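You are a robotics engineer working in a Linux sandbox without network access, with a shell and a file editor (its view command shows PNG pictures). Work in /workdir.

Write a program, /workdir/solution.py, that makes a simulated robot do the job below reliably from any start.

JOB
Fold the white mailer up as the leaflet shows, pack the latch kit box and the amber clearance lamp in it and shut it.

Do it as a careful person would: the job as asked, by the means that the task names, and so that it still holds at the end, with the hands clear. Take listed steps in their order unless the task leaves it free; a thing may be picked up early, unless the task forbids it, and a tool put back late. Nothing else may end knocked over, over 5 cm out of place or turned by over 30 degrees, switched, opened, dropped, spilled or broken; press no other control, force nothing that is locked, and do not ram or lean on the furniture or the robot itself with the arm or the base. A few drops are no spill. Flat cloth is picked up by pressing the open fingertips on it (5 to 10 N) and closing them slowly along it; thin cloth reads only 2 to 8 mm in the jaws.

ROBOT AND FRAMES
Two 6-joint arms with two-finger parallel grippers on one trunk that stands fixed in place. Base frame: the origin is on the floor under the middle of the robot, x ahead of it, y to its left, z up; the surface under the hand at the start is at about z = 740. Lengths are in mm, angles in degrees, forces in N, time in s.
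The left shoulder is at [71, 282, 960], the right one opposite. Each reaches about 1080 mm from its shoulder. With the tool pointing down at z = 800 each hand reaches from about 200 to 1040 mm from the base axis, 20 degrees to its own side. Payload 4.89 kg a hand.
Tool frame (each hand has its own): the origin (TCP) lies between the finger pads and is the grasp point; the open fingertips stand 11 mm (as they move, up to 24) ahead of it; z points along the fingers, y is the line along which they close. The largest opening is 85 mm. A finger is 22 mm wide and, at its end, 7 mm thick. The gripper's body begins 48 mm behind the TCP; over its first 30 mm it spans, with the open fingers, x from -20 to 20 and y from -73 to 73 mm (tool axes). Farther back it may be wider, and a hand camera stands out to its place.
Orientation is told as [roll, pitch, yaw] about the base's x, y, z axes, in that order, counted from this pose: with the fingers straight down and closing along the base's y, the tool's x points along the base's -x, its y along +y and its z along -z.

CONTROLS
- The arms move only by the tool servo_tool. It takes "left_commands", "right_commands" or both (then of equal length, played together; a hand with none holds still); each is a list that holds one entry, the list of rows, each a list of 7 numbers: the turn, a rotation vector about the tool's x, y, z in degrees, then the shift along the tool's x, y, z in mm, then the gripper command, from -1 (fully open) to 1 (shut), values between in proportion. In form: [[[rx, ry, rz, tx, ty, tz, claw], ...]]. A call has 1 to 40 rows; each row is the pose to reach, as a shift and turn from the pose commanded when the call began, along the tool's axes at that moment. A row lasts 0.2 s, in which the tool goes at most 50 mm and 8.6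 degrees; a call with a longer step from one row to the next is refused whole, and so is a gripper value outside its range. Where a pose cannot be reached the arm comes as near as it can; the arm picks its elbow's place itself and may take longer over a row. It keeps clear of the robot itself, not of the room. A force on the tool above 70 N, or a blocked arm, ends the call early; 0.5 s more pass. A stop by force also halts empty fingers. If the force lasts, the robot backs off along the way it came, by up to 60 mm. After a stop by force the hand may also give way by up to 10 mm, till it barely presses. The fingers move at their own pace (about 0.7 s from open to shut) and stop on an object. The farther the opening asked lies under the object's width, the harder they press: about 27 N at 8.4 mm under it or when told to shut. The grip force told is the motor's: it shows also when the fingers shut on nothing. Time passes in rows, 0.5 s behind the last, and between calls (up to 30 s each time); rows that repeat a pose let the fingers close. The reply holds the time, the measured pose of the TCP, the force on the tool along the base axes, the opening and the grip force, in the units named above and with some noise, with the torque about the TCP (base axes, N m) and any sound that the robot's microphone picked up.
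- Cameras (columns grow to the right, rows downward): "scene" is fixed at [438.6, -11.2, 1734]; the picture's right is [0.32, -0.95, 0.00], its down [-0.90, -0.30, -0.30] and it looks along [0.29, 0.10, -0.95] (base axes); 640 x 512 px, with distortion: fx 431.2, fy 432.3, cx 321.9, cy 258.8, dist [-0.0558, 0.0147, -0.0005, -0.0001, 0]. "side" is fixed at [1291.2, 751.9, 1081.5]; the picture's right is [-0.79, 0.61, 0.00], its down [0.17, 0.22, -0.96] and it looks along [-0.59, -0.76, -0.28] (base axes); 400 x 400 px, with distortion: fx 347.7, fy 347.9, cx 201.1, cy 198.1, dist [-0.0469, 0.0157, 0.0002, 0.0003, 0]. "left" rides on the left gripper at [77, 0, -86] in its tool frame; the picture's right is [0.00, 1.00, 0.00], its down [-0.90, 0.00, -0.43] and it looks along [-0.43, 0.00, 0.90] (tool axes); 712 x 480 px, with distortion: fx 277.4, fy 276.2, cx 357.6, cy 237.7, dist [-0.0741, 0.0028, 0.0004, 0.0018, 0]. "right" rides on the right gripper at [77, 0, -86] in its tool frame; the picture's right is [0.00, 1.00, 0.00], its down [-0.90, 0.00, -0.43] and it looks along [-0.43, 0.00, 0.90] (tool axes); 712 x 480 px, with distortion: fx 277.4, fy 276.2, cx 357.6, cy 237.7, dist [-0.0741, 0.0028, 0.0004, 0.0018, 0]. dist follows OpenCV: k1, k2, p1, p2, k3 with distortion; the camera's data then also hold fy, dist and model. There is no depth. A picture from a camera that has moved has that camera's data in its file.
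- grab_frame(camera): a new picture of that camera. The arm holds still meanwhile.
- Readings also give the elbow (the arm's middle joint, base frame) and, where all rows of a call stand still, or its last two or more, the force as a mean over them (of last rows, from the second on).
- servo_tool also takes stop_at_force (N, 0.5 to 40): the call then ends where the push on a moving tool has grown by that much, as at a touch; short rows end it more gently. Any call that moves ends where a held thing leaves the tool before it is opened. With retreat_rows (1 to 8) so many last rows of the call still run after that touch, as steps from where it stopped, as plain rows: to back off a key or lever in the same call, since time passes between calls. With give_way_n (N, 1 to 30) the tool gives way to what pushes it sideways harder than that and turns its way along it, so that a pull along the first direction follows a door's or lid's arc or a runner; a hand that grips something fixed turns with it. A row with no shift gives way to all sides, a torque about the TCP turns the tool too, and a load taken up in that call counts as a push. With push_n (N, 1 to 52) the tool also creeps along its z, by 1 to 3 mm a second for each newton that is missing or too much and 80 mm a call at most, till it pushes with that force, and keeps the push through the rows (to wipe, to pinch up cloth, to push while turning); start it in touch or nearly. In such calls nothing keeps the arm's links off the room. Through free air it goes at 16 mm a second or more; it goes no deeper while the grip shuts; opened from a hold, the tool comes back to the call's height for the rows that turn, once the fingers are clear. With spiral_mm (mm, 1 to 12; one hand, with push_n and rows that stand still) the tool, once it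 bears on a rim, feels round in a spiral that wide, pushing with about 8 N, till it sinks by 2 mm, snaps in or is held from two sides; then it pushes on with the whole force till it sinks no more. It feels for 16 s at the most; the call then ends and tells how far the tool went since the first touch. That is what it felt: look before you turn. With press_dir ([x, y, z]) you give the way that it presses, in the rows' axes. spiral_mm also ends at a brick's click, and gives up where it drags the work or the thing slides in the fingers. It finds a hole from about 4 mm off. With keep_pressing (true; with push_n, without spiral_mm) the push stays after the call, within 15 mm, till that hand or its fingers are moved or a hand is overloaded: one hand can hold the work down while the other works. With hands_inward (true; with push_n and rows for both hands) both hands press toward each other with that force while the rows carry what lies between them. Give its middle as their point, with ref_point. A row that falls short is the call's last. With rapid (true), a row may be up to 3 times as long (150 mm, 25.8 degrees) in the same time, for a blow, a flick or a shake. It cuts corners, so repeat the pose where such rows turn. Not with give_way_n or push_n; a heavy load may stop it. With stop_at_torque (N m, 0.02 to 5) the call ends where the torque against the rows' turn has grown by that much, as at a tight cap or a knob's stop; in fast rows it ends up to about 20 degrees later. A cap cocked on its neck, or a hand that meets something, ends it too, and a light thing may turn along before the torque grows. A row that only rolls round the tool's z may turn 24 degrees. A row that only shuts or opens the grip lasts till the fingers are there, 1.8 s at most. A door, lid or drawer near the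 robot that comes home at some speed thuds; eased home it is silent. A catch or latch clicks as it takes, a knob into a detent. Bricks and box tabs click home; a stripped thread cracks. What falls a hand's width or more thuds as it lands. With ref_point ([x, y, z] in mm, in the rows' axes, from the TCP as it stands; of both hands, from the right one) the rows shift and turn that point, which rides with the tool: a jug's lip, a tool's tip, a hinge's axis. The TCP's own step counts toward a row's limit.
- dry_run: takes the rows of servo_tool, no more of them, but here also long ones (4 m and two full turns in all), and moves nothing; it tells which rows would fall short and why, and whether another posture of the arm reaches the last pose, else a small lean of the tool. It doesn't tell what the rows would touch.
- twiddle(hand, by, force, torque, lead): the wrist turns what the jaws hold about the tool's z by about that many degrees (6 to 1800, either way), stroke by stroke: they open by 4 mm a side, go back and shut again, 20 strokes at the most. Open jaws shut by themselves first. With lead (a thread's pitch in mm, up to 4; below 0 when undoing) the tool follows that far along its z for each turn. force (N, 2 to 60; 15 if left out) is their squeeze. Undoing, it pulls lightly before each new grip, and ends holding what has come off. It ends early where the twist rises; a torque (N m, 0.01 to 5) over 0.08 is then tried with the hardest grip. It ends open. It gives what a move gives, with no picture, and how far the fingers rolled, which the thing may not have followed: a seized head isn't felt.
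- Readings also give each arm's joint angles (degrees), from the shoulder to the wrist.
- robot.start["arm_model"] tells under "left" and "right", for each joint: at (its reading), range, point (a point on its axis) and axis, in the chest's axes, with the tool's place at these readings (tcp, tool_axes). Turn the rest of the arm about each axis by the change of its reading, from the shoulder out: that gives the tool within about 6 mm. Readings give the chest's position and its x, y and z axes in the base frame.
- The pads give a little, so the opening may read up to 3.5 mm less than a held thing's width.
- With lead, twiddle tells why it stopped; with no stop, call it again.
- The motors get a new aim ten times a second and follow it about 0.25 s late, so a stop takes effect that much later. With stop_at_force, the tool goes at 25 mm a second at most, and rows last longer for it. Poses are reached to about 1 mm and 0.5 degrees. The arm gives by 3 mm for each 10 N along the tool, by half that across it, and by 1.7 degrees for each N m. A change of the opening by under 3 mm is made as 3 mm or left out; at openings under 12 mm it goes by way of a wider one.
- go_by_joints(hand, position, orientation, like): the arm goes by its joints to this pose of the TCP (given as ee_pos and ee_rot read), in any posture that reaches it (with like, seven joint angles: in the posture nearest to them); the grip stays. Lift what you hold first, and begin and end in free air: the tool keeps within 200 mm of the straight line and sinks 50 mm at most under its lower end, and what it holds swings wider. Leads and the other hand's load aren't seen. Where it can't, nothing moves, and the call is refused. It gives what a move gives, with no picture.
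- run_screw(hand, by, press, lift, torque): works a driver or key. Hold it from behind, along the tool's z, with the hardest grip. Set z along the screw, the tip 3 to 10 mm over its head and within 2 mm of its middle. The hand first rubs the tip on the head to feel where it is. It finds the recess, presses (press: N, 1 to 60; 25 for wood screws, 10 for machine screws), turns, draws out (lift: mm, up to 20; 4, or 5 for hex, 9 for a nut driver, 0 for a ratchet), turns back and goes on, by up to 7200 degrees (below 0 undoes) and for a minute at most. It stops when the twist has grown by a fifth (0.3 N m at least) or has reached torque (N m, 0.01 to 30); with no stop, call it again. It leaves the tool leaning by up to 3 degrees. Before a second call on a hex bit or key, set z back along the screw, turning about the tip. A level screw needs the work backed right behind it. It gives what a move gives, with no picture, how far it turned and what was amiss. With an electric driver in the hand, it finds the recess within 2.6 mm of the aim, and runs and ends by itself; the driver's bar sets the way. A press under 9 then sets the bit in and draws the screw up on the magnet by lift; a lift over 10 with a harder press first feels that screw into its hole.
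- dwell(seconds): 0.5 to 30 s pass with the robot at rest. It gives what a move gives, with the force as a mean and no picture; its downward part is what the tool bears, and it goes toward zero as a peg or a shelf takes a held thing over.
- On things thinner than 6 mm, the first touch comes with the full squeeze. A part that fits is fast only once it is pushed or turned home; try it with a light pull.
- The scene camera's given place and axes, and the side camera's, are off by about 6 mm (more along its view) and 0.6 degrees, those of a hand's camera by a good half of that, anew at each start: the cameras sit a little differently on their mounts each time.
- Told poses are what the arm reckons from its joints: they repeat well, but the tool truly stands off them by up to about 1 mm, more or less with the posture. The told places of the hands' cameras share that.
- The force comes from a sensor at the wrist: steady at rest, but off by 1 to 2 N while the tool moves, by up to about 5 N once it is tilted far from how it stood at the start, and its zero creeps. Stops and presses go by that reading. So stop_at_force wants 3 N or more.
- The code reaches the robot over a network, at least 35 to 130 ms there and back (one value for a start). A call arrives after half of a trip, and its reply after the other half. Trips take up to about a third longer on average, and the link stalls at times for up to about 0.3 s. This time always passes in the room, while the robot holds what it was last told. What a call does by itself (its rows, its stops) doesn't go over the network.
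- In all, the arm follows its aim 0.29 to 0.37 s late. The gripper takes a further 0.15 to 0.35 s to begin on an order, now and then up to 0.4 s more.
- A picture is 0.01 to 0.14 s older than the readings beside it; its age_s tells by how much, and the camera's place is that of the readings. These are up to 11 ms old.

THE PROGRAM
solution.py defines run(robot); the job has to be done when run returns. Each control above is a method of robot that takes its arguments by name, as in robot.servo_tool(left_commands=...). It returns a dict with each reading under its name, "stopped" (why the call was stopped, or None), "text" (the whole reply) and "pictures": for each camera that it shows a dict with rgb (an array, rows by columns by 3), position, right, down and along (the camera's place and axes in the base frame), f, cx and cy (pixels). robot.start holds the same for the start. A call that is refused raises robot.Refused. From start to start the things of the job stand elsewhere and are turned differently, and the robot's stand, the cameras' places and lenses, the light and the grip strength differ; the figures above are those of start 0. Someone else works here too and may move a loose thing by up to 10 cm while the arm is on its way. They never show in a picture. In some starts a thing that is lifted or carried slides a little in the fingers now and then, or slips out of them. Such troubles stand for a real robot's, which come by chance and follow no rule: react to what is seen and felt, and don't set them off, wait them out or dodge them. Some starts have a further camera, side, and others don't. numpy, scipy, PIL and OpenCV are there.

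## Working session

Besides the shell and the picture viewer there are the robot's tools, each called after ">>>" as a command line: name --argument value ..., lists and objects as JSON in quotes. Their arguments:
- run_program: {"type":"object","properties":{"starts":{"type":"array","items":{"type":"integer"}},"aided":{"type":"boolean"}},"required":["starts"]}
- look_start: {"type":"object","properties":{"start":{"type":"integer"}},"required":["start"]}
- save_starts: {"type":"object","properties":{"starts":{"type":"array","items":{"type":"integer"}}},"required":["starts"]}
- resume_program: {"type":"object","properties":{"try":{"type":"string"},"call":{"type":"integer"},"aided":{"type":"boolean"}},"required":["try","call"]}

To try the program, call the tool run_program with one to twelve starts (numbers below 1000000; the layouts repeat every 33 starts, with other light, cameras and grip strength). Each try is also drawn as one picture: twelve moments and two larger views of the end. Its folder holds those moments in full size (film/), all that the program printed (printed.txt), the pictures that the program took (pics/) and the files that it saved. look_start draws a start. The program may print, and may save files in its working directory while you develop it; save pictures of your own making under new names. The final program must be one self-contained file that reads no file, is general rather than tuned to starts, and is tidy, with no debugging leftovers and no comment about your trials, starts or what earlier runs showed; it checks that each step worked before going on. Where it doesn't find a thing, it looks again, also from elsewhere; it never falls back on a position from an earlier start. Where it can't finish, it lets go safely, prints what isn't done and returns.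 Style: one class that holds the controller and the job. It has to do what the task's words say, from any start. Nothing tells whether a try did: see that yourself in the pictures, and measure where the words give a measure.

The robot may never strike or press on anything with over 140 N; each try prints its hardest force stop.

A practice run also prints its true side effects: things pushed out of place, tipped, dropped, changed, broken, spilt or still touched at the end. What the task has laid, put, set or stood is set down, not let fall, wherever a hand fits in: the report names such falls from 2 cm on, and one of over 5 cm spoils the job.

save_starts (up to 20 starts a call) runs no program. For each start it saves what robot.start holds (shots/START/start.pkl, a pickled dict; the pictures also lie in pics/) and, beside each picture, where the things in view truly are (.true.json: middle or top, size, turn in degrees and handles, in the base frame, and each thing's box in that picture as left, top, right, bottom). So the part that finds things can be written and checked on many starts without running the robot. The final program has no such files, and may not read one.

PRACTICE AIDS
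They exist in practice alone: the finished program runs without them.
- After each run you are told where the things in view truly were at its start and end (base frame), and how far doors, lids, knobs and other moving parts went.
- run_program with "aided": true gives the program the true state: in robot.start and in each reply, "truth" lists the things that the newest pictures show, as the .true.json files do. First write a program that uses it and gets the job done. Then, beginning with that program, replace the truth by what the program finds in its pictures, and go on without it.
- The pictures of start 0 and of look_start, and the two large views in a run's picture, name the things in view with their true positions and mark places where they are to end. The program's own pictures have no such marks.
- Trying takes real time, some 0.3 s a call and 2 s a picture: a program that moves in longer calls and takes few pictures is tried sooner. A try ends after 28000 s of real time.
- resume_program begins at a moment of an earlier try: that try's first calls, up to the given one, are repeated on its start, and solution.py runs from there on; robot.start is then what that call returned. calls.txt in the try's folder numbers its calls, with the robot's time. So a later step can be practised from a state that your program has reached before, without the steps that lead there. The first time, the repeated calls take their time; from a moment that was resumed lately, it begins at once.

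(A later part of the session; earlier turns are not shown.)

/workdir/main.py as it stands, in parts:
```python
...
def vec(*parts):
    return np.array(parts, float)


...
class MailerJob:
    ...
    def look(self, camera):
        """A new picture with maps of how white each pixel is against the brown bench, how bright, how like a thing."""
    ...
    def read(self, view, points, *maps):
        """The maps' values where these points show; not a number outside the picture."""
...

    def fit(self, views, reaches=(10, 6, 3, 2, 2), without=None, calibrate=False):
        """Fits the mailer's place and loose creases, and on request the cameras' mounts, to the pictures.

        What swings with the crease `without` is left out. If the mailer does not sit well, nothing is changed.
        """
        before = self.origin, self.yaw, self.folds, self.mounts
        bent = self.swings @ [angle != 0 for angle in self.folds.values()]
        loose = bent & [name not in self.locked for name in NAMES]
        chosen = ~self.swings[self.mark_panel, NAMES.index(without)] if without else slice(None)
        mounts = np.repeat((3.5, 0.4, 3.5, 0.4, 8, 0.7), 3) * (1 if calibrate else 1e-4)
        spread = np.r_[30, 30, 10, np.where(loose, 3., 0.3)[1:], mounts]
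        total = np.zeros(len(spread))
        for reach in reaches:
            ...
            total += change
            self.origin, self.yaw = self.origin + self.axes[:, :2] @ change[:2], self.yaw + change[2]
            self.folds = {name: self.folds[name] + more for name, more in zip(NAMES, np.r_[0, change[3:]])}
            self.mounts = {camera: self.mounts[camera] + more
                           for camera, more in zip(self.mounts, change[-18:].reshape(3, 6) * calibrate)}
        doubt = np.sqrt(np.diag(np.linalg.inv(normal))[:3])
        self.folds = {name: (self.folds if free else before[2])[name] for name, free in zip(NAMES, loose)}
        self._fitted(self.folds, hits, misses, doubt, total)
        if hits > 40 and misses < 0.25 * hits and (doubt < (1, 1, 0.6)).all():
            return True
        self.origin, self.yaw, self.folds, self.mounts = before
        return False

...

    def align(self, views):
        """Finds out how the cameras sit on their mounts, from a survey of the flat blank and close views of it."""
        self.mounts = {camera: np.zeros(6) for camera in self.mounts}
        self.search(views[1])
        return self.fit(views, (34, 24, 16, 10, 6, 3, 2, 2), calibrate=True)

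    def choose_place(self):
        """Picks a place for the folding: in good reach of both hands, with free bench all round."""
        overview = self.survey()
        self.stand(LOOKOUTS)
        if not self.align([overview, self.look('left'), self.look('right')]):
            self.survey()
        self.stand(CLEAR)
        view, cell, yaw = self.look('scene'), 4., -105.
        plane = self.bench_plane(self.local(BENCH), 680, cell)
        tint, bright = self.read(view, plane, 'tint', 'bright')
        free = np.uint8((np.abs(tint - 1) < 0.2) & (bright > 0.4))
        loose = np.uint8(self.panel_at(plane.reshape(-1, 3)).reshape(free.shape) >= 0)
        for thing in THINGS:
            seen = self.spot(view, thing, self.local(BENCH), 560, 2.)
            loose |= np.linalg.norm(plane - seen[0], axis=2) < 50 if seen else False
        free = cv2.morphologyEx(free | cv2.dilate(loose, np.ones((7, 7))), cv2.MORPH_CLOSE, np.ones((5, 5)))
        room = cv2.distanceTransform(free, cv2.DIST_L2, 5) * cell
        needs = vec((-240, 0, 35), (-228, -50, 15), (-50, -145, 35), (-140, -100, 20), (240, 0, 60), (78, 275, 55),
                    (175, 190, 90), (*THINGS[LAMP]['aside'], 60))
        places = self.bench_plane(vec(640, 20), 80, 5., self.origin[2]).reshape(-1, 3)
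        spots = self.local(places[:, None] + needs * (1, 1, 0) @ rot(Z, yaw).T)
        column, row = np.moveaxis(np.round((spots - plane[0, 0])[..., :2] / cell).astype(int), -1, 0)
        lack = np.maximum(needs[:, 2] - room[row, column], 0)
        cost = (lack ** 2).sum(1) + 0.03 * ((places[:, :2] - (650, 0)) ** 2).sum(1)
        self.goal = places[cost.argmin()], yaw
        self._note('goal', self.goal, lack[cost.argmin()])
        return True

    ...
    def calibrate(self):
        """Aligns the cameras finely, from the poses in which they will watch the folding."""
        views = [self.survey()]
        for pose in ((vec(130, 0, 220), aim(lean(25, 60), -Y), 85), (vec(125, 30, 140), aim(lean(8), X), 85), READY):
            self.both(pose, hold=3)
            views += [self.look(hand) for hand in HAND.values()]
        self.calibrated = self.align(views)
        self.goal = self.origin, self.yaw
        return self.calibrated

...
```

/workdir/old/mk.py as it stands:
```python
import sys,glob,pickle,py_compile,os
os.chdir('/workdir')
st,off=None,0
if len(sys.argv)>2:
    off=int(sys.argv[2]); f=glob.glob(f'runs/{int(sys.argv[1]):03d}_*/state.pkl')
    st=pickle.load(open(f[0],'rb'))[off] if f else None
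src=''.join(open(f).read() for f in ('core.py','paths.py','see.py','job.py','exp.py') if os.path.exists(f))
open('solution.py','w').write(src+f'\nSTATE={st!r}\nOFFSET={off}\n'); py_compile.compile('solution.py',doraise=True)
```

```bash
cd /workdir && sed -n 840,1260p main.py
```

```text
        tip, axes = path[0]
        if end > 0:
            self.work(side, (vec(200, tip[1] + 20, 100), axes), (tip + vec(60, 20, 10),), (tip + 20 * Y,))
        else:
            self.work(side, (tip + vec(0, -20, 80), axes), (tip + vec(0, -20, 20),), (tip - 20 * Y,))
        self.overbend(side, path, 10)
        self.withdraw(side, (path[10][0] + (vec(25, 0, 10) if end > 0 else vec(10, 0, 70)),))
        return self.check(f'{HAND[side]} {END[end]} ear', 87, 72, 100)

    def square_wall(self, end):
        """Folding the ears leaves a wall leaning out; the left hand stands it up again."""
        self.hold(1, 'astride')
        self._now('nudge', END[end])
        axes = rot(X, -15 * end) @ aim(lean(55 if end > 0 else 18), -Y)
        path = [against(*hinged(vec(68, 54 * end, HALF_CARD), end * Y, angle, 42), axes) for angle in span(62, 96, 8)]
        tip = path[0][0]
        way = [(vec(200, tip[1], 100), axes), (vec(160, tip[1], 50),)] if end > 0 else [(tip + 60 * Z, axes)]
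        self.work(-1, *way, *path, hold=3)
        self.withdraw(-1, *path[::-1], *way[::-1])
        return self.check(f'{END[end]} wall', 89, 82, 95)

    def break_side(self, side):
        name = f'{HAND[side]} inner wall'
        self.hold(-side, 'astride' if side < 0 else 'inside')
        self._now('side 1', 'rin lin')
        self.break_crease(side, (225 * side, 0), X * side, 65, -Y, (self.folds[name], 58), 9)
        self.withdraw(side, (self.pose(side)[0] * (side, 1, 1) + 45 * X,))
        return self.check(name, 23, 15, 55)

    def raise_side(self, side):
        """Stands the outer wall up from under the bent inner wall, and tips the inner wall over the ears."""
        def tilted(tilt):
            return rot(X, 5) @ aim(lean(tilt), -Y)

        self.hold(-side, 'astride' if side < 0 else 'ridge')
        crease, tip = FOOT + 69.8 * X, vec(206, -20, 7.5)
        for _ in range(3):
            self.work(side, (tip + vec(44, 0, 45), tilted(50)))
            self.work(side, (tip + 39 * X,), step=12, hold=1)
            self.work(side, (tip,), step=5, stop_at_force=12)
            self._log('under', 1)
            if not self.last['stopped']:
                break
            caught = self.pose(side)[0] * (side, 1, 1) - crease
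            self.overbend(side, [(crease + rot(-Y, angle) @ caught,) for angle in span(0, 48, 6)], 5)
        else:
            raise RuntimeError('the finger does not get under the side wall')
        path = [against(*hinged(hinged(FOOT, X, angle, 69.8)[0], X, angle + 36, 42 + angle / 10), tilted(50))
                for angle in span(0, 64, 8)]
        self.overbend(side, path, 7)
        path = [against(*hinged(FOOT, X, angle, 54), tilted(np.interp(angle, (60, 90), (56, 45))))
                for angle in span(21, 91, 7)]
        self.work(side, *path, step=12, hold=2)
        self._log('outer', 1)
        path = []
        for angle in span(0, 65, 9):
            root = hinged(FOOT + 63 * Z, X, 90 + angle, 6.9)[0]
            point, normal = hinged(root, X, 112 + angle, np.interp(angle, (0, 60), (4, 9)))
            path.append(against(point - 2 * normal, normal, tilted(np.interp(angle, (0, 60), (30, 0)))))
        self.work(side, *path, hold=2)
        self._log('top', 1)
        self.withdraw(side, *path[::-1], (vec(170, -20, 70),))
        self.folds.update({f'{HAND[side]} wall top': 28, f'{HAND[side]} inner wall': 25})
        return self.check(f'{HAND[side]} outer wall', 50, 38, 75)

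    @staticmethod
    def astride(inner, outer, height, drop=0.):
        """The fingertips at these x, on either side of the right wall, with the outer one lower by `drop`."""
        axes = rot(X, 5) @ aim(lean(np.degrees(np.arctan2(drop, outer - inner))), -Y)
        return vec((inner + outer) / 2, -20, height - drop / 2), axes, np.hypot(outer - inner, drop)

    def double_side(self, side):
        """Takes a curled side wall between the fingers, stands it up, turns its inner wall down and pinches both."""
        tip, axes, gap = self.astride(50, 97, 66, 10)
        turns = [rot(Y, 90 - angle) for angle in span(self.folds[f'{HAND[side]} outer wall'] - 8, 90, 6)]
        path = [(FOOT + turn @ (tip - FOOT), turn @ axes, gap) for turn in turns]
        tip, axes, _ = path[0]
        self.work(side, (tip - 90 * axes[:, 2], axes, gap))
        self._log('before', 1)
        self.work(side, path[0], step=8, hold=1)
        self._log('caught', 1)
        self.work(side, *path, step=8, hold=1)
        self._log('up', 1)
        self.work(side, *[self.astride(*way) for way in ((50, 97, 46), (60, 96, 36), (66, 96, 12))], step=3, hold=2)
        self._log('down', 1)
        for _ in range(3):
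            if self.opening(side) > self.gap[side] + 8:
                break
            self.work(side, self.astride(81, 95.5, 13), step=1)
            self.work(side, self.astride(90, 90, 14), hold=4)
            self._log('shut', 1)
            if self.opening(side) < 12:
                self.work(side, self.astride(90, 90, 12), self.astride(78, 102, 12), hold=2)
                self.withdraw(side, self.astride(78, 102, 100))
                return
            self.work(side, self.astride(70, 96, 12), step=2, hold=2)
        self.grip(side, min(85, self.opening(side) + 14))
        self.withdraw(side, (vec(100, -20, 140),))

    def lock_side(self, side):
        """Rolls a side wall over the ears and presses its two tabs into the floor's slots, where they click."""
        name, locked = f'{HAND[side]} outer wall', {f'{HAND[side]} {name}': angle for name, angle in LOCKED.items()}
        sprung = {f'{HAND[side]} wall top': 50, f'{HAND[side]} inner wall': 44}
        self.hold(-side, 'astride' if side < 0 else 'ridge')
        if self.folds[name] < 80:
            self.clicks = 0
        self.double_side(side)
        self.folds.update(locked)
        if not self.check(name, 89.6, 80, 92, sprung):
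            return False
        self.work(side, self.astride(87, 87, 110), self.astride(87, 87, 80))
        self.work(side, self.astride(87, 87, 70), step=5)
        self.press(side, 26, first=2.)
        if self.clicks < 2:
            self.press(side, 10, limit=5.)
        self._log('home', 1)
        self.withdraw(side, self.astride(87, 87, 100))
        if not self.check(name, 89.6, 80, 92, sprung) or self.clicks < 2:
            return False
        self.folds.update(locked)
        self.locked |= set(locked)
        return self.locate()

    # ---------------------------------------------------------------- packing

    def home(self, side, point):
        """The level direction from a point to the foot of an arm."""
        return unit((self.local(vec(60, -420 * side, 0)) - point) * (1, 1, 0))

    @staticmethod
    def pitched(way, angle):
        """Tool axes with the wrist and the camera towards a level direction."""
        return aim(cos(angle) * Z + sin(angle) * way, way)

    def grasp_axes(self, side, centre, along):
        """Tool axes for a grasp across a thing, pitched as for packing, or None if that is out of reach."""
        home = self.home(side, centre)
        axes = self.pitched(along * np.sign(along @ home), 20)
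        tips = [centre + height * Z + margin * home for height, margin in ((80, 0), (80, 20), (7, 20), (7, -15))]
        return axes if self.reaches(side, *[(tip, axes, 70) for tip in tips]) else None

    def drag(self, side, spot, by):
        """Bears on a thing's top above `spot` with the shut fingers and slides it along."""
        self.move(side, (spot + Z * (28 + sag(self.pose(side)[1])),))
        if self.press(side, 7, first=8.):
            self._log('on top')
            self.shift(side, by, step=5, hold=2)
            self._log('dragged')

    def draw_aside(self, thing, centre, along):
        """Slides a thing that lies too far or too near for a grasp to where it may wait."""
        side, way = THINGS[thing]['side'], self.aside(thing) - centre
        spot = centre + 20 * along * np.sign(along @ way)
        for angle in (0, 25, 48):
            axes = self.pitched(self.home(side, spot), angle)
            if self.reaches(side, *[(spot + height * Z, axes, 0) for height in (70, 10)]):
                break
        else:
            raise RuntimeError(f'the {thing} lies out of reach')
        self.move(side, (spot + 70 * Z, axes, 0))
        self.drag(side, spot, way)
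        self.move(side, (self.pose(side)[0] + 20 * Z,), (self.pose(side)[0] + 70 * Z, None, 85), hold=2)

    def pick(self, thing, seen):
        """Takes a thing off the bench, once the hand's camera has seen it from right above."""
        side, width, above = THINGS[thing]['side'], THINGS[thing]['width'], False
        for _ in range(7):
            centre, axes = seen[0], self.grasp_axes(side, *seen)
            if axes is None:
                self.draw_aside(thing, *seen)
            elif above:
                break
            else:
                self.move(side, (centre + 80 * Z, axes, 85), hold=2)
            seen = self.spot(self.look(HAND[side]), thing, self.pose(side)[0], 170, 1.) or self.find(thing)
            self._seen(thing, seen)
            above = axes is not None and np.linalg.norm(seen[0][:2] - self.pose(side)[0][:2]) < 15
        else:
            raise RuntimeError(f'the {thing} is not seen well enough')
        tip = centre + Z * (3 + sag(axes, width))
        self.move(side, (tip + 24 * Z, axes, width + 22))
        self.feel_to(side, tip)
        self.grip(side, width - 12)
        self._log('grip')
        if abs(self.opening(side) - width) > 7:
            raise RuntimeError(f'the {thing} is not between the fingers')
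        self.carrying = thing
        self.shift(side, 25 * Z, step=12)

    def set_down(self, thing, tip, clearance):
        side = THINGS[thing]['side']
        self.feel_to(side, tip - 5 * Z, 5, slack=20)
        self._log('down')
        self.carrying = None
        self.grip(side, THINGS[thing]['width'] + clearance)

    def look_in(self, thing):
        """The middle of a thing that lies on the mailer's floor, or None."""
        side = THINGS[thing]['side']
        for x in (THINGS[thing]['slot'], 65 * side):
            self.move(side, (vec(x, -22, 170), aim(Z, -Y), 85), hold=2)
            seen = self.spot(self.locate()[side > 0], thing, 0 * X, 120, 1., 2 * HALF_CARD)
            self._seen(thing, seen)
            if seen:
                break
        self.withdraw(side)
        return seen[0] if seen else None

    def fetch(self, thing):
        """Brings a thing low over the bench and sets it down in the mailer."""
        side, slot, gate = (THINGS[thing][key] for key in ('side', 'slot', 'gate'))
        seen = self.find(thing)
        self.work(side, (vec(260, -20, 140),))
        self.pick(thing, seen)
        self.fetched.add(thing)
        x, y, z = self.pose(side)[0]
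        self.move(side, (vec(side * max(side * x, side * gate[0]), y, z),), (vec(*gate, z), PACKING), step=25, hold=2)
        if abs(self.slippage(self.locate()[side > 0], thing, self.pose(side, True)[0])) > 7:
            raise RuntimeError(f'the {thing} has shifted in the fingers')
        place = vec(slot, 3.5, 7 + 2 * HALF_CARD)
        self.move(side, (vec(*gate, 90),), (vec(gate[0], 0, 90),), (vec(slot, 0, 90),), (place + vec(0, -2, 72),),
                  step=25)
        self.feel_to(side, place + 20 * Z, 5)
        self.set_down(thing, place, 7)
        self.move(side, (place + vec(0, -4, 30),), (vec(slot, -20, 100),))

    def pack(self, thing):
        """Packs a thing, unless it lies in the mailer already, and moves it clear of the wings' and the flap's way."""
        side, berth = THINGS[thing]['side'], vec(THINGS[thing]['berth'], 4, 0)
        self.release()
        at = self.look_in(thing) if thing in self.fetched else None
        if at is None:
            self.fetch(thing)
            at = self.look_in(thing)
        if at is not None and (np.abs(at - berth) > (9, 7, 1)).any():
            self.hold(-side, 'ridge')
            self.move(side, (at + vec(0, -15, 110), PACKING, 0))
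            self.drag(side, at + 2 * HALF_CARD * Z, 1.08 * (berth - at))
            self.shift(side, vec(0, -20, 90))
            self.withdraw(side)
            self.release()
            at = self.look_in(thing)
        return at is not None and (np.abs(at - berth) <= (9, 7, 1)).all()

    # ---------------------------------------------------------------- shutting

    @staticmethod
    def wing_pose(angle):
        point = vec(82, 57.5, 114) + 44 * (cos(angle) * X - sin(angle) * Y)
        axes = rot(X, np.interp(angle, (30, 150), (0, 24))) @ aim(lean(20), -Y)
        return against(point, sin(angle) * X + cos(angle) * Y, axes)

    def fold_wing(self, side):
        self.hold(-side, 'ridge')
        self._now('wing', 'lr'[side > 0] + 'wing')
        path = [self.wing_pose(angle) for angle in span(-15, 163, 10)]
        tip, axes = path[0]
        self.work(side, (vec(200, tip[1] + 10, 120), axes), (tip + 10 * Y,))
        self.overbend(side, path, 10)
        self.withdraw(side)
        return self.check(f'{HAND[side]} wing', 95, 87, 105)

    @staticmethod
    def flap_crease(lid):
        """The middle of the tuck flap's crease, with the lid turned forward from upright by `lid`."""
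        return hinged(vec(0, 54, 64.4), Y, 90 + lid, 104.5)[0]

    @property
    def lid_lean(self):
        """How far the lid would be turned forward on an upright back wall, with the flap's crease where it is."""
        return self.folds['lid'] + 1.6 * (self.folds['back wall'] - 90)

    def check_flap(self, expected, least):
        """The tuck flap stands too high to be seen from the waiting pose, so the left hand looks at it from above."""
        self.work(-1, (vec(170, -10, 240), *READY[1:]), ALOFT, hold=3)
        bent = self.check('tuck flap', expected, least, 85)
        self._note('lean', self.lid_lean, self.folds['tuck flap'], self.T.get('lid', {}).get('now', 0) + 1.6 * (self.T.get('back wall', {}).get('now', 90) - 90))
        self.withdraw(-1)
        return bent

    def twist_flap(self):
        """A push would only tip the lid, so the left hand pinches the tuck flap and twists it about its crease."""
        self.hold(1, 'ridge')
        self._now('flap', 'flap lid')
        path = []
        for angle in span(self.folds['tuck flap'], 88, 8):
            lid = self.lid_lean - (angle - self.folds['tuck flap']) / 8
            out = hinged(0, Y, 90 + lid + angle, 1.)[0]
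            path.append((self.flap_crease(lid) + 35 * X + 26 * out, aim(out, X)))
        tip, axes = path[0]
        self.work(-1, (vec(170, -20, 255), axes), (tip - 60 * axes[:, 2], axes, 44))
        self.feel_to(-1, tip * (-1, 1, 1), 6)
        self.grip(-1, 0)
        self._log('pinched')
        self.overbend(-1, path, 5)
        self.grip(-1, 30)
        tip, axes = path[-5]
        self.work(-1, (tip - 50 * axes[:, 2],), (vec(170, -30, 220),))
        return self.check_flap(50, 38)

    def press_flap(self):
        """Bends the tuck flap further, with the flat of the fingertips on its edge, which leaves the lid upright."""
        self.hold(1, 'ridge')
        self._now('press', 'flap lid')
        lid, path = self.lid_lean, []
        for angle in span(35, 120, 8):
            radius, behind = (58.5, 3) if lid + angle < 90 else (44.5, -11)
            point = hinged(self.flap_crease(lid), Y, 90 + lid + angle, radius)[0]
            path.append((point + vec(15, behind, HALF_CARD), aim(Z, -Y)))
        tip, axes = path[0]
        self.work(-1, (vec(150, -20, 250), axes), (tip + 25 * Z,))
        self.overbend(-1, path, len(path))
        self.work(-1, (tip + 25 * Z,))
        return self.check_flap(69, 60)

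    def tuck_pose(self, lid, flap, radius, gap=None):
        """One fingertip on the tuck flap and, unless an opening is given, the other on the lid."""
        point, normal = hinged(self.flap_crease(lid), Y, 90 + lid + flap, radius)
        _, front, height = point + normal * HALF_CARD
        gap = gap or 54 - ((height - 64.4) * sin(lid) - HALF_CARD) / cos(lid) - front
        return vec(15, front + gap / 2, height), aim(Z, X), gap

    def reopen(self):
        """Lifts a half shut lid from under its flap and bends it back, so that it stands up again."""
        self._now('reopen', 'flap lid')
        axes, path = aim(lean(60, -90), X), []
        for lid in span(40, -42, 8):
            point, normal = hinged(vec(0, 54, 64.4), Y, 90 + lid, 85)
            path.append(against(point, -normal, axes))
        self.work(-1, (vec(60, -150, 110), axes, 0), (vec(0, -140, 55),), (vec(0, -72, 55),), (vec(0, -64, 100),),
                  step=20)
        self.overbend(-1, path, 6)
        self.work(-1, (vec(0, -60, 170),), (vec(150, -60, 200),))
        self.folds['lid'] = -5
        return self.check_flap(50, 38)

    def shut(self):
        """The fingers straddle the flap's crease: one bends the flap in past the front wall, one lowers the lid."""
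        self.release()
        self.hold(1, 'ridge')
        if self.folds['lid'] > 15 and not self.reopen() or self.folds['tuck flap'] < 60 and not self.press_flap():
            return False
        self._now('shut', 'flap lid')
        tip, axes, gap = self.tuck_pose(self.lid_lean, 48, 44, 60)
        self.work(-1, (vec(150, -20, 250), axes), (tip + 40 * Z, axes, gap))
        self.work(-1, *[self.tuck_pose(self.lid_lean, flap, 40, gap) for flap in span(48, 112, 10)], hold=2)
        self._log('down', 1)
        path = [self.tuck_pose(lid, 115, 26) for lid in span(0, 70, 4)]
        self.grip(-1, path[0][2])
        self._log('narrow', 1)
        (_, y, _), axes, gap = path[-1]
        self.work(-1, *path, (vec(15, y, 70),), (vec(15, y, 67),), step=4, hold=2)
        self._log('in', 1)
        y += gap / 2 - 48
        self.work(-1, (vec(15, y + 3, 67), axes, 84), hold=3)
        self.work(-1, (vec(15, y, 62),), step=2, hold=2)
        self._log('low', 1)
        self.work(-1, (vec(15, y, 90),), (vec(18, -38, 90), axes, 0), hold=2)
        self.work(-1, (vec(18, -38, 68),), step=4)
        self.press(-1, 15)
        self._log('pressed', 1)
        self.withdraw(-1, (vec(18, -38, 110),))
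        self.release()
        self.folds['tuck flap'] = 89
        return self.check('lid', 91, 85, 92, {'tuck flap': 43})

    # ---------------------------------------------------------------- the job

    def plan(self):
        """The steps in the leaflet's order; each tells whether it worked."""
        steps = [('choose a place', self.choose_place), ('lay the lamp aside', self.clear_lamp),
                 ('lay the blank ready', self.slide), ('check the cameras', self.calibrate),
                 ('raise the back wall', self.raise_back_wall), ('bend the front wall', self.break_front_wall),
                 ('raise the front wall', self.raise_front_wall)]
        steps += [(f'fold the {HAND[side]} {END[end]} ear', self.fold_ear, side, end)
                  for side in (1, -1) for end in (1, -1)]
        steps += [(f'square the {END[end]} wall', self.square_wall, end) for end in END]
        for side, hand in HAND.items():
            steps += [(f'bend the {hand} wall', self.break_side, side),
                      (f'raise the {hand} wall', self.raise_side, side),
                      (f'lock the {hand} wall', self.lock_side, side)]
        steps += [(f'pack the {thing}', self.pack, thing) for thing in THINGS]
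        steps += [(f'fold the {HAND[side]} wing', self.fold_wing, side) for side in (1, -1)]
        return steps + [('bend the tuck flap', self.twist_flap), ('fold the tuck flap', self.press_flap),
                        ('shut the lid', self.shut)]

    def safely(self, step, *arguments):
        """What a step returns, or False if it runs into trouble."""
        try:
            return step(*arguments)
        except Exception as trouble:
            print('Trouble:', trouble)
            self._trouble()
            self.troubled = True
            return False

    def attempt(self, step, *arguments):
        """Tries a step. After any trouble the hands first let go and the mailer is found anew."""
        if self.troubled:
            self.leave()
            self.troubled = False
            if self.calibrated and self.safely(self.restore) is False:
                return False
        return self.safely(step, *arguments)

    def run(self):
        steps = self.plan()
        for number, (what, *step) in enumerate(steps):
            self._step(what)
            if not any(self.attempt(*step) for _ in range(5)):
                print('Not done:', ', '.join(what for what, *_ in steps[number:]))
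                break
        else:
            print('The mailer is folded, packed and shut.')
        self._step('END')
        self.leave()


def run(robot):
    MailerJob(robot).run()
```

```bash
cd /workdir && cat dev.py; ls; ls runs | tail -40
```

```text
import pickle, time, traceback
np.set_printoptions(precision=1, suppress=True, linewidth=200)
SHORT = lambda n: ''.join(w[0] for w in n.split()[:-1]).upper() + n.split()[-1]


class Dev(MailerJob):
    def __init__(self, robot):
        super().__init__(robot)
        self.states, self.T, self.log, self.npic = {}, {}, [], [0]
        if STATE: self.__dict__.update(pickle.loads(STATE))

    def plan(self):
        steps = super().plan(); names = [s[0] for s in steps]
        a = names.index(FIRST) if FIRST else 0
        return steps[a:names.index(LAST) + 1 if LAST else None]

    def run(self):
        super().run()
        pickle.dump(self.log, open('log.pkl', 'wb'))

    def attempt(self, step, *a):
        self.tries = getattr(self, 'tries', 0) + 1
        if self.tries > TRIES: return False
        ok = super().attempt(step, *a)
        if not ok: print('  FAILED', step.__name__, a)
        return ok

    def leave(self):
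        if LAST and self.ended: return
        super().leave()

    def _step(self, what):
        self.tries = 0; self.ended = what == 'END'
        n = self.robot._n - 1 + OFFSET
        keep = ('origin', 'yaw', 'wanted', 'sent', 'gap', 'folds', 'mounts', 'holding', 'carrying', 'goal', 'locked', 'calibrated', 'fetched', 'troubled', 'clicks')
        self.states[what] = self.states[n] = n, what, pickle.dumps({k: self.__dict__[k] for k in keep if k in self.__dict__})
        pickle.dump(self.states, open('state.pkl', 'wb')); pickle.dump(self.log, open('log.pkl', 'wb'))
        print(f'== {what} #{n} t={self.last.get("clock", 0):.0f}')

    def look(self, camera):
        grab = self.robot.grab_frame
        r = grab(camera=camera)
        self.T.update({t['name'].replace('white mailer ', '').replace('lid wing', 'wing'): t for t in r.get('truth', [])})
        class R: grab_frame = staticmethod(lambda camera: r)
        robot, self.robot = self.robot, R
        try: view = super().look(camera)
        finally: self.robot = robot
        view['index'] = self.npic[0]; self.npic[0] += 1
        return view

    def true_frame(self):
        T = self.T
        A, B = ([(0, 0)], [T['white mailer']['centre'][:2]]) if 'white mailer' in T else ([], [])
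        flat = lambda n: n in T and abs(T[n]['now']) < 2
        piv = {'front wall': (0, -53.9), 'back wall': (0, 53.9), 'left outer wall': (-93.4, 0), 'right outer wall': (93.4, 0)}
        for sd, k in (('left', -1), ('right', 1)):
            if flat(sd + ' outer wall'): piv[sd + ' wall top'] = (k * 156.3, 0); piv[sd + ' inner wall'] = (k * 163.2, 0)
            if flat('front wall'): piv[sd + ' front ear'] = (k * 89.8, -86.2)
            if flat('back wall'):
                piv[sd + ' back ear'] = (k * 89.8, 86.3); piv['lid'] = (0, 116.9)
        for n, p in piv.items():
            if n in T: A.append(p); B.append(T[n]['pivot'][:2])
        if len(A) < 2: return None
        A, B = np.array(A) @ [1, 1j], np.array(B) @ [1, 1j]
        r = np.sum((B - B.mean()) * np.conj(A - A.mean())); r /= abs(r); c = B.mean() - r * A.mean()
        return vec(c.real, c.imag, np.degrees(np.angle(r)))

    def fit(self, views, *a, **k):
        entry = dict(kind='fit', total=self.npic, views=[(v['index'], v['camera']) for v in views], origin=self.origin.copy(), yaw=self.yaw, folds=dict(self.folds),
                     mounts={c: m.copy() for c, m in self.mounts.items()}, a=a, k=k, truth=self.true_frame(), angles={n: t['now'] for n, t in self.T.items() if 'now' in t})
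        self.log.append(entry)
        return super().fit(views, *a, **k)

    def _fitted(self, folds, hits, misses, doubt, total):
        t = self.true_frame()
        err = '' if t is None else f'ERR {(self.origin - vec(*t[:2], 0))[:2] @ self.axes[:2, :2]} {(self.yaw - t[2] + 180) % 360 - 180:.1f}'
        if t is not None and not VERBOSE and np.linalg.norm(self.origin[:2] - t[:2]) < 1.5 and np.abs(total[:3]).max() < 2 and misses < 0.1 * hits: return
        print(f'   fit {self.origin[:2]} {self.yaw:.1f} moved {total[:3]} n {hits}/{misses} sd {doubt.max():.2f}', err)
        if np.abs(total[-18:]).max() > 0.1: print('   mounts', *[np.round(m, 2).tolist() for m in self.mounts.values()], self.origin[2])

    def locate(self, *a, **k):
        self.T = {}
        return super().locate(*a, **k)

    def survey(self):
        self.T = {}
        return super().survey()

    def check(self, name, expected, *a, **k):
        ok = super().check(name, expected, *a, **k)
        if not ok and LENIENT:
            print('   CHECK WOULD FAIL', name); self.folds[name] = self.T.get(name, {}).get('now', expected); return True
        return ok

    def _scanned(self, name, angles, scores, lead):
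        self.log.append(dict(kind='scan', name=name, scores=scores))
        print(f'   scan {name}: {angles[scores.argmax()]:.1f} lead {lead:.0f} true', self.T.get(name, {}).get('now'), self.angles())

    def angles(self):
        return ' '.join(f"{SHORT(n)}={t['now']:.0f}/{self.folds.get(n, 0):.0f}" for n, t in sorted(self.T.items()) if 'now' in t and (abs(t['now'] - self.folds.get(n, 0)) > 2.5))

    def _log(self, tag, look=0):
        extra = ''
        if look and LOOK:
            self.T = {}
            for cam in ('scene', 'side', 'left', 'right'):
                try: self.look(cam)
                except self.robot.Refused: pass
            extra = self.angles()
        print('  ', tag, *[f"{HAND[s][0]} {self.pose(s, True)[0]} F{self.force(s)} g{self.opening(s):.1f}" for s in HAND if np.linalg.norm(self.pose(s)[0] - mirror(s, READY[0])[0]) > 20], extra)

    def _note(self, *a):
        if not VERBOSE and a[0] in ('search', 'blob'): return
        print('  ', *[round(float(x), 1) if isinstance(x, (float, np.floating)) else x for x in a])

    def _seen(self, thing, seen):
        t = self.T.get(thing)
        print('   seen', thing, seen and (seen[0][:2], round(np.degrees(np.arctan2(seen[1][1], seen[1][0])) % 180, 1)),
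              'true', t and (self.local(vec(*t['centre'])), round((t['yaw'] - self.yaw) % 180, 1), t.get('tilt')))

    def _reply(self):
        stop = self.last['stopped']
        if stop and 'as was asked' not in stop: print('   !!', stop)
        for l in self.last['text'].split('\n'):
            if 'heard' in l or 'reach' in l: print('   **', l)

    def _trouble(self):
        print('   at', ' < '.join(f'{f.name}:{f.lineno}' for f in traceback.extract_tb(__import__('sys').exc_info()[2])[::-1]))
        self._log('trouble', 1)

    def _now(self, *a, **k): pass


def run(robot):
    global CAMS
    CAMS = list(robot.start['pictures']) if not OFFSET else ['side']
    import sys, io
    real = sys.stdout; sys.stdout = open('dev.txt', 'w', buffering=1)
    try: Dev(robot).run()
    finally:
        sys.stdout = real
        L = open('dev.txt').read().splitlines()
        print('\n'.join(l[:110] for l in L if l.startswith(('Trouble', '  FAILED', 'Not done', 'The mailer')))[:500])
__pycache__
base.py
bench.py
box.txt
brief.sh
dev.py
edge.pkl
edge.py
fake.py
geo.py
goals.pkl
kin.py
leaf.pkl
leaf.py
lib.py
main.py
main_048.py
mk.py
mk.sh
model.py
mont.py
old
pics
prof.py
resid.py
rolls.py
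runs
scan2.py
scans.py
shots
show.py
solution.py
spots.pkl
start0
sweep.py
t1.py
t10.py
t11.py
t12.py
t13.py
t2.py
t3.py
t4.py
t5.py
t6.py
t7.py
t8.py
t9.py
v
x1.py
x2.py
x3.py
x4.py
x5.py
x6.py
x7.py
x8.py
x_far.py
x_near.py
zoom.py
068_start59
068_start60
068_start61
068_start64
068_start65
069_start1023
069_start1058
069_start1093
069_start1127
069_start1161
069_start1196
069_start1231
069_start1269
069_start511
069_start60
070_start1127
071_start1127
072_start1127
073_start2022
073_start2057
073_start2091
073_start2125
073_start2162
073_start2196
073_start2230
073_start2264
073_start2298
073_start2332
073_start2366
073_start2400
074_start2162
075_start1161
075_start2091
075_start2332
075_start25
075_start30
076_start16
076_start2091
076_start2264
076_start29
```

```bash
cd /workdir && cp main.py old/main_076.py && python3 - <<'E'
s=open('main.py').read()
s=s.replace('''    def fit(self, views, reaches=(10, 6, 3, 2, 2), without=None, calibrate=False):
        """Fits the mailer's place and loose creases, and on request the cameras' mounts, to the pictures.

        What swings with the crease `without` is left out. If the mailer does not sit well, nothing is changed.
''','''    def fit(self, views, reaches=(10, 6, 3, 2, 2), without=None, calibrate=False, within=1.):
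        """Fits the mailer's place and loose creases, and on request the cameras' mounts, to the pictures.

        What swings with the crease `without` is left out. If the mailer does not sit well, or its place is not
        sure to `within` millimetres, nothing is changed.
''')
s=s.replace("(doubt < (1, 1, 0.6)).all():","(doubt < within * vec(1, 1, 0.6)).all():")
s=s.replace('''    def align(self, views):''','''    def align(self, views, within):''')
s=s.replace("return self.fit(views, (34, 24, 16, 10, 6, 3, 2, 2), calibrate=True)","return self.fit(views, (34, 24, 16, 10, 6, 3, 2, 2), calibrate=True, within=within)")
s=s.replace("if not self.align([overview, self.look('left'), self.look('right')]):","if not self.align([overview, self.look('left'), self.look('right')], within=5.):")
s=s.replace("self.calibrated = self.align(views)","self.calibrated = self.align(views, within=1.)")
open('main.py','w').write(s)
E
diff old/main_076.py main.py; python3 mk.py to="check the cameras" -v; cat runs/076_start2091/dev.txt | head -60
```

```text
472c472
<     def fit(self, views, reaches=(10, 6, 3, 2, 2), without=None, calibrate=False):
---
>     def fit(self, views, reaches=(10, 6, 3, 2, 2), without=None, calibrate=False, within=1.):
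475c475,476
<         What swings with the crease `without` is left out. If the mailer does not sit well, nothing is changed.
---
>         What swings with the crease `without` is left out. If the mailer does not sit well, or its place is not
>         sure to `within` millimetres, nothing is changed.
502c503
<         if hits > 40 and misses < 0.25 * hits and (doubt < (1, 1, 0.6)).all():
---
>         if hits > 40 and misses < 0.25 * hits and (doubt < within * vec(1, 1, 0.6)).all():
637c638
<     def align(self, views):
---
>     def align(self, views, within):
641c642
<         return self.fit(views, (34, 24, 16, 10, 6, 3, 2, 2), calibrate=True)
---
>         return self.fit(views, (34, 24, 16, 10, 6, 3, 2, 2), calibrate=True, within=within)
647c648
<         if not self.align([overview, self.look('left'), self.look('right')]):
---
>         if not self.align([overview, self.look('left'), self.look('right')], within=5.):
725c726
<         self.calibrated = self.align(views)
---
>         self.calibrated = self.align(views, within=1.)
== choose a place #0 t=0
   fit [778.3 204.6] -149.4 moved [-0.6 -0.3  0.6] n 379/0 sd 0.26 ERR [ 5.7 21.8] 0.3
   fit [775.1 225.8] -149.5 moved [-4.5  6.3 -0.2] n 1080/0 sd 2.73 ERR [-2.3  1.5] 0.0
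   mounts [-0.36, 6.7, -3.77, 0.06, 0.0, -0.23] [-0.61, -2.09, -6.65, -0.02, 0.37, -0.25] [0.65, 4.57, -3.68, -0.78, 0.49, 0.03] 740.0
   fit [778.3 204.6] -149.4 moved [-0.5 -1.7 -0. ] n 380/0 sd 0.26 ERR [ 5.7 21.8] 0.2
   goal (array([640.,  10., 740.]), -105.0) [0. 0. 0. 0. 0. 0. 0. 0.]
== lay the lamp aside #9 t=12
   seen amber clearance lamp (array([340.8, 113.7]), np.float64(14.0)) true (array([348.1, 114.1,   9. ]), np.float64(14.4), 0)
   seen amber clearance lamp (array([341.5, 112.9]), np.float64(13.6)) true (array([348.1, 114.1,   9. ]), np.float64(14.4), 0)
   grip l [ 142.  -404.   259.5] F[-0.4 -0.   0.1] g0.0 r [341.4 112.5   6.7] F[ 0.4 -0.  -1.1] g35.9 
   down l [ 141.9 -404.   259.5] F[-0.6 -0.   0.5] g0.0 r [482.4  69.5  12.3] F[ 0.3  0.2 -1.7] g33.2 
== lay the blank ready #26 t=31
   fit [778.3 204.6] -149.4 moved [-0.5 -1.7  0. ] n 380/0 sd 0.26 ERR [ 5.7 21.8] 0.3
   drag [218.2  96.9   0. ] 44.4
   pressed l [-107.5  -32.     4.6] F[ 0.9 -1.   9.7] g0.0 r [108.9 112.    3.7] F[1.6 0.1 8.4] g0.0 
   dragged l [195.3   2.3   4.4] F[-4.7 -0.6  9.4] g0.0 r [219.9 258.8   3.9] F[-0.9 -6.1  9.1] g0.0 
   fit [640.8  77.2] -126.0 moved [-2.  -1.5 -0.6] n 380/0 sd 0.34 ERR [15.9 18.5] 0.4
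   drag [54.8 38.8  0. ] 21.0
   pressed l [-118.8  -12.7    4.9] F[ 0.4 -1.7 10.8] g0.0 r [119.1  92.1   3.6] F[ 0.8 -0.6  7.8] g0.0 
   dragged l [-44.8 -16.9   5.1] F[-6.  -0.5 11.2] g0.0 r [131.3 173.6   3.5] F[ 1.1 -5.   8.7] g0.0 
   fit [623.2  18.6] -113.1 moved [0.3 0.9 0.8] n 380/0 sd 0.38 
   drag [ 1.3 18.9  0. ] 8.1
   pressed l [-123.1   -1.3    5.1] F[-0.2 -1.6  8.6] g0.0 r [123.5  80.2   3.4] F[ 1.4 -4.4  8. ] g0.0 
   dragged l [-121.1    0.1    5.4] F[-2.2  0.7  8.2] g0.0 r [111.1 119.7   3.5] F[ 2.2 -4.8  7.7] g0.0 
   fit [633.4  12.7] -107.0 moved [-2.   0.8  0.1] n 378/0 sd 0.40 
   drag [0.7 7.2 0. ] 2.0
== check the cameras #86 t=143
   fit [633.4  12.9] -107.1 moved [-0.7 -1.1 -0. ] n 379/0 sd 0.40 
   fit [627.2  36.5] -107.3 moved [ 2.6  2.2 -0.2] n 2260/0 sd 0.12 ERR [ 0.7 -0.4] -0.1
   mounts [-0.85, 3.46, -2.6, 0.15, -0.08, -0.12] [-0.81, -5.17, -6.63, 0.09, 0.39, -0.15] [1.97, 5.18, -1.2, -0.73, 0.57, 0.11] 738.5939083244454
The mailer is folded, packed and shut.
== END #97 t=158
```

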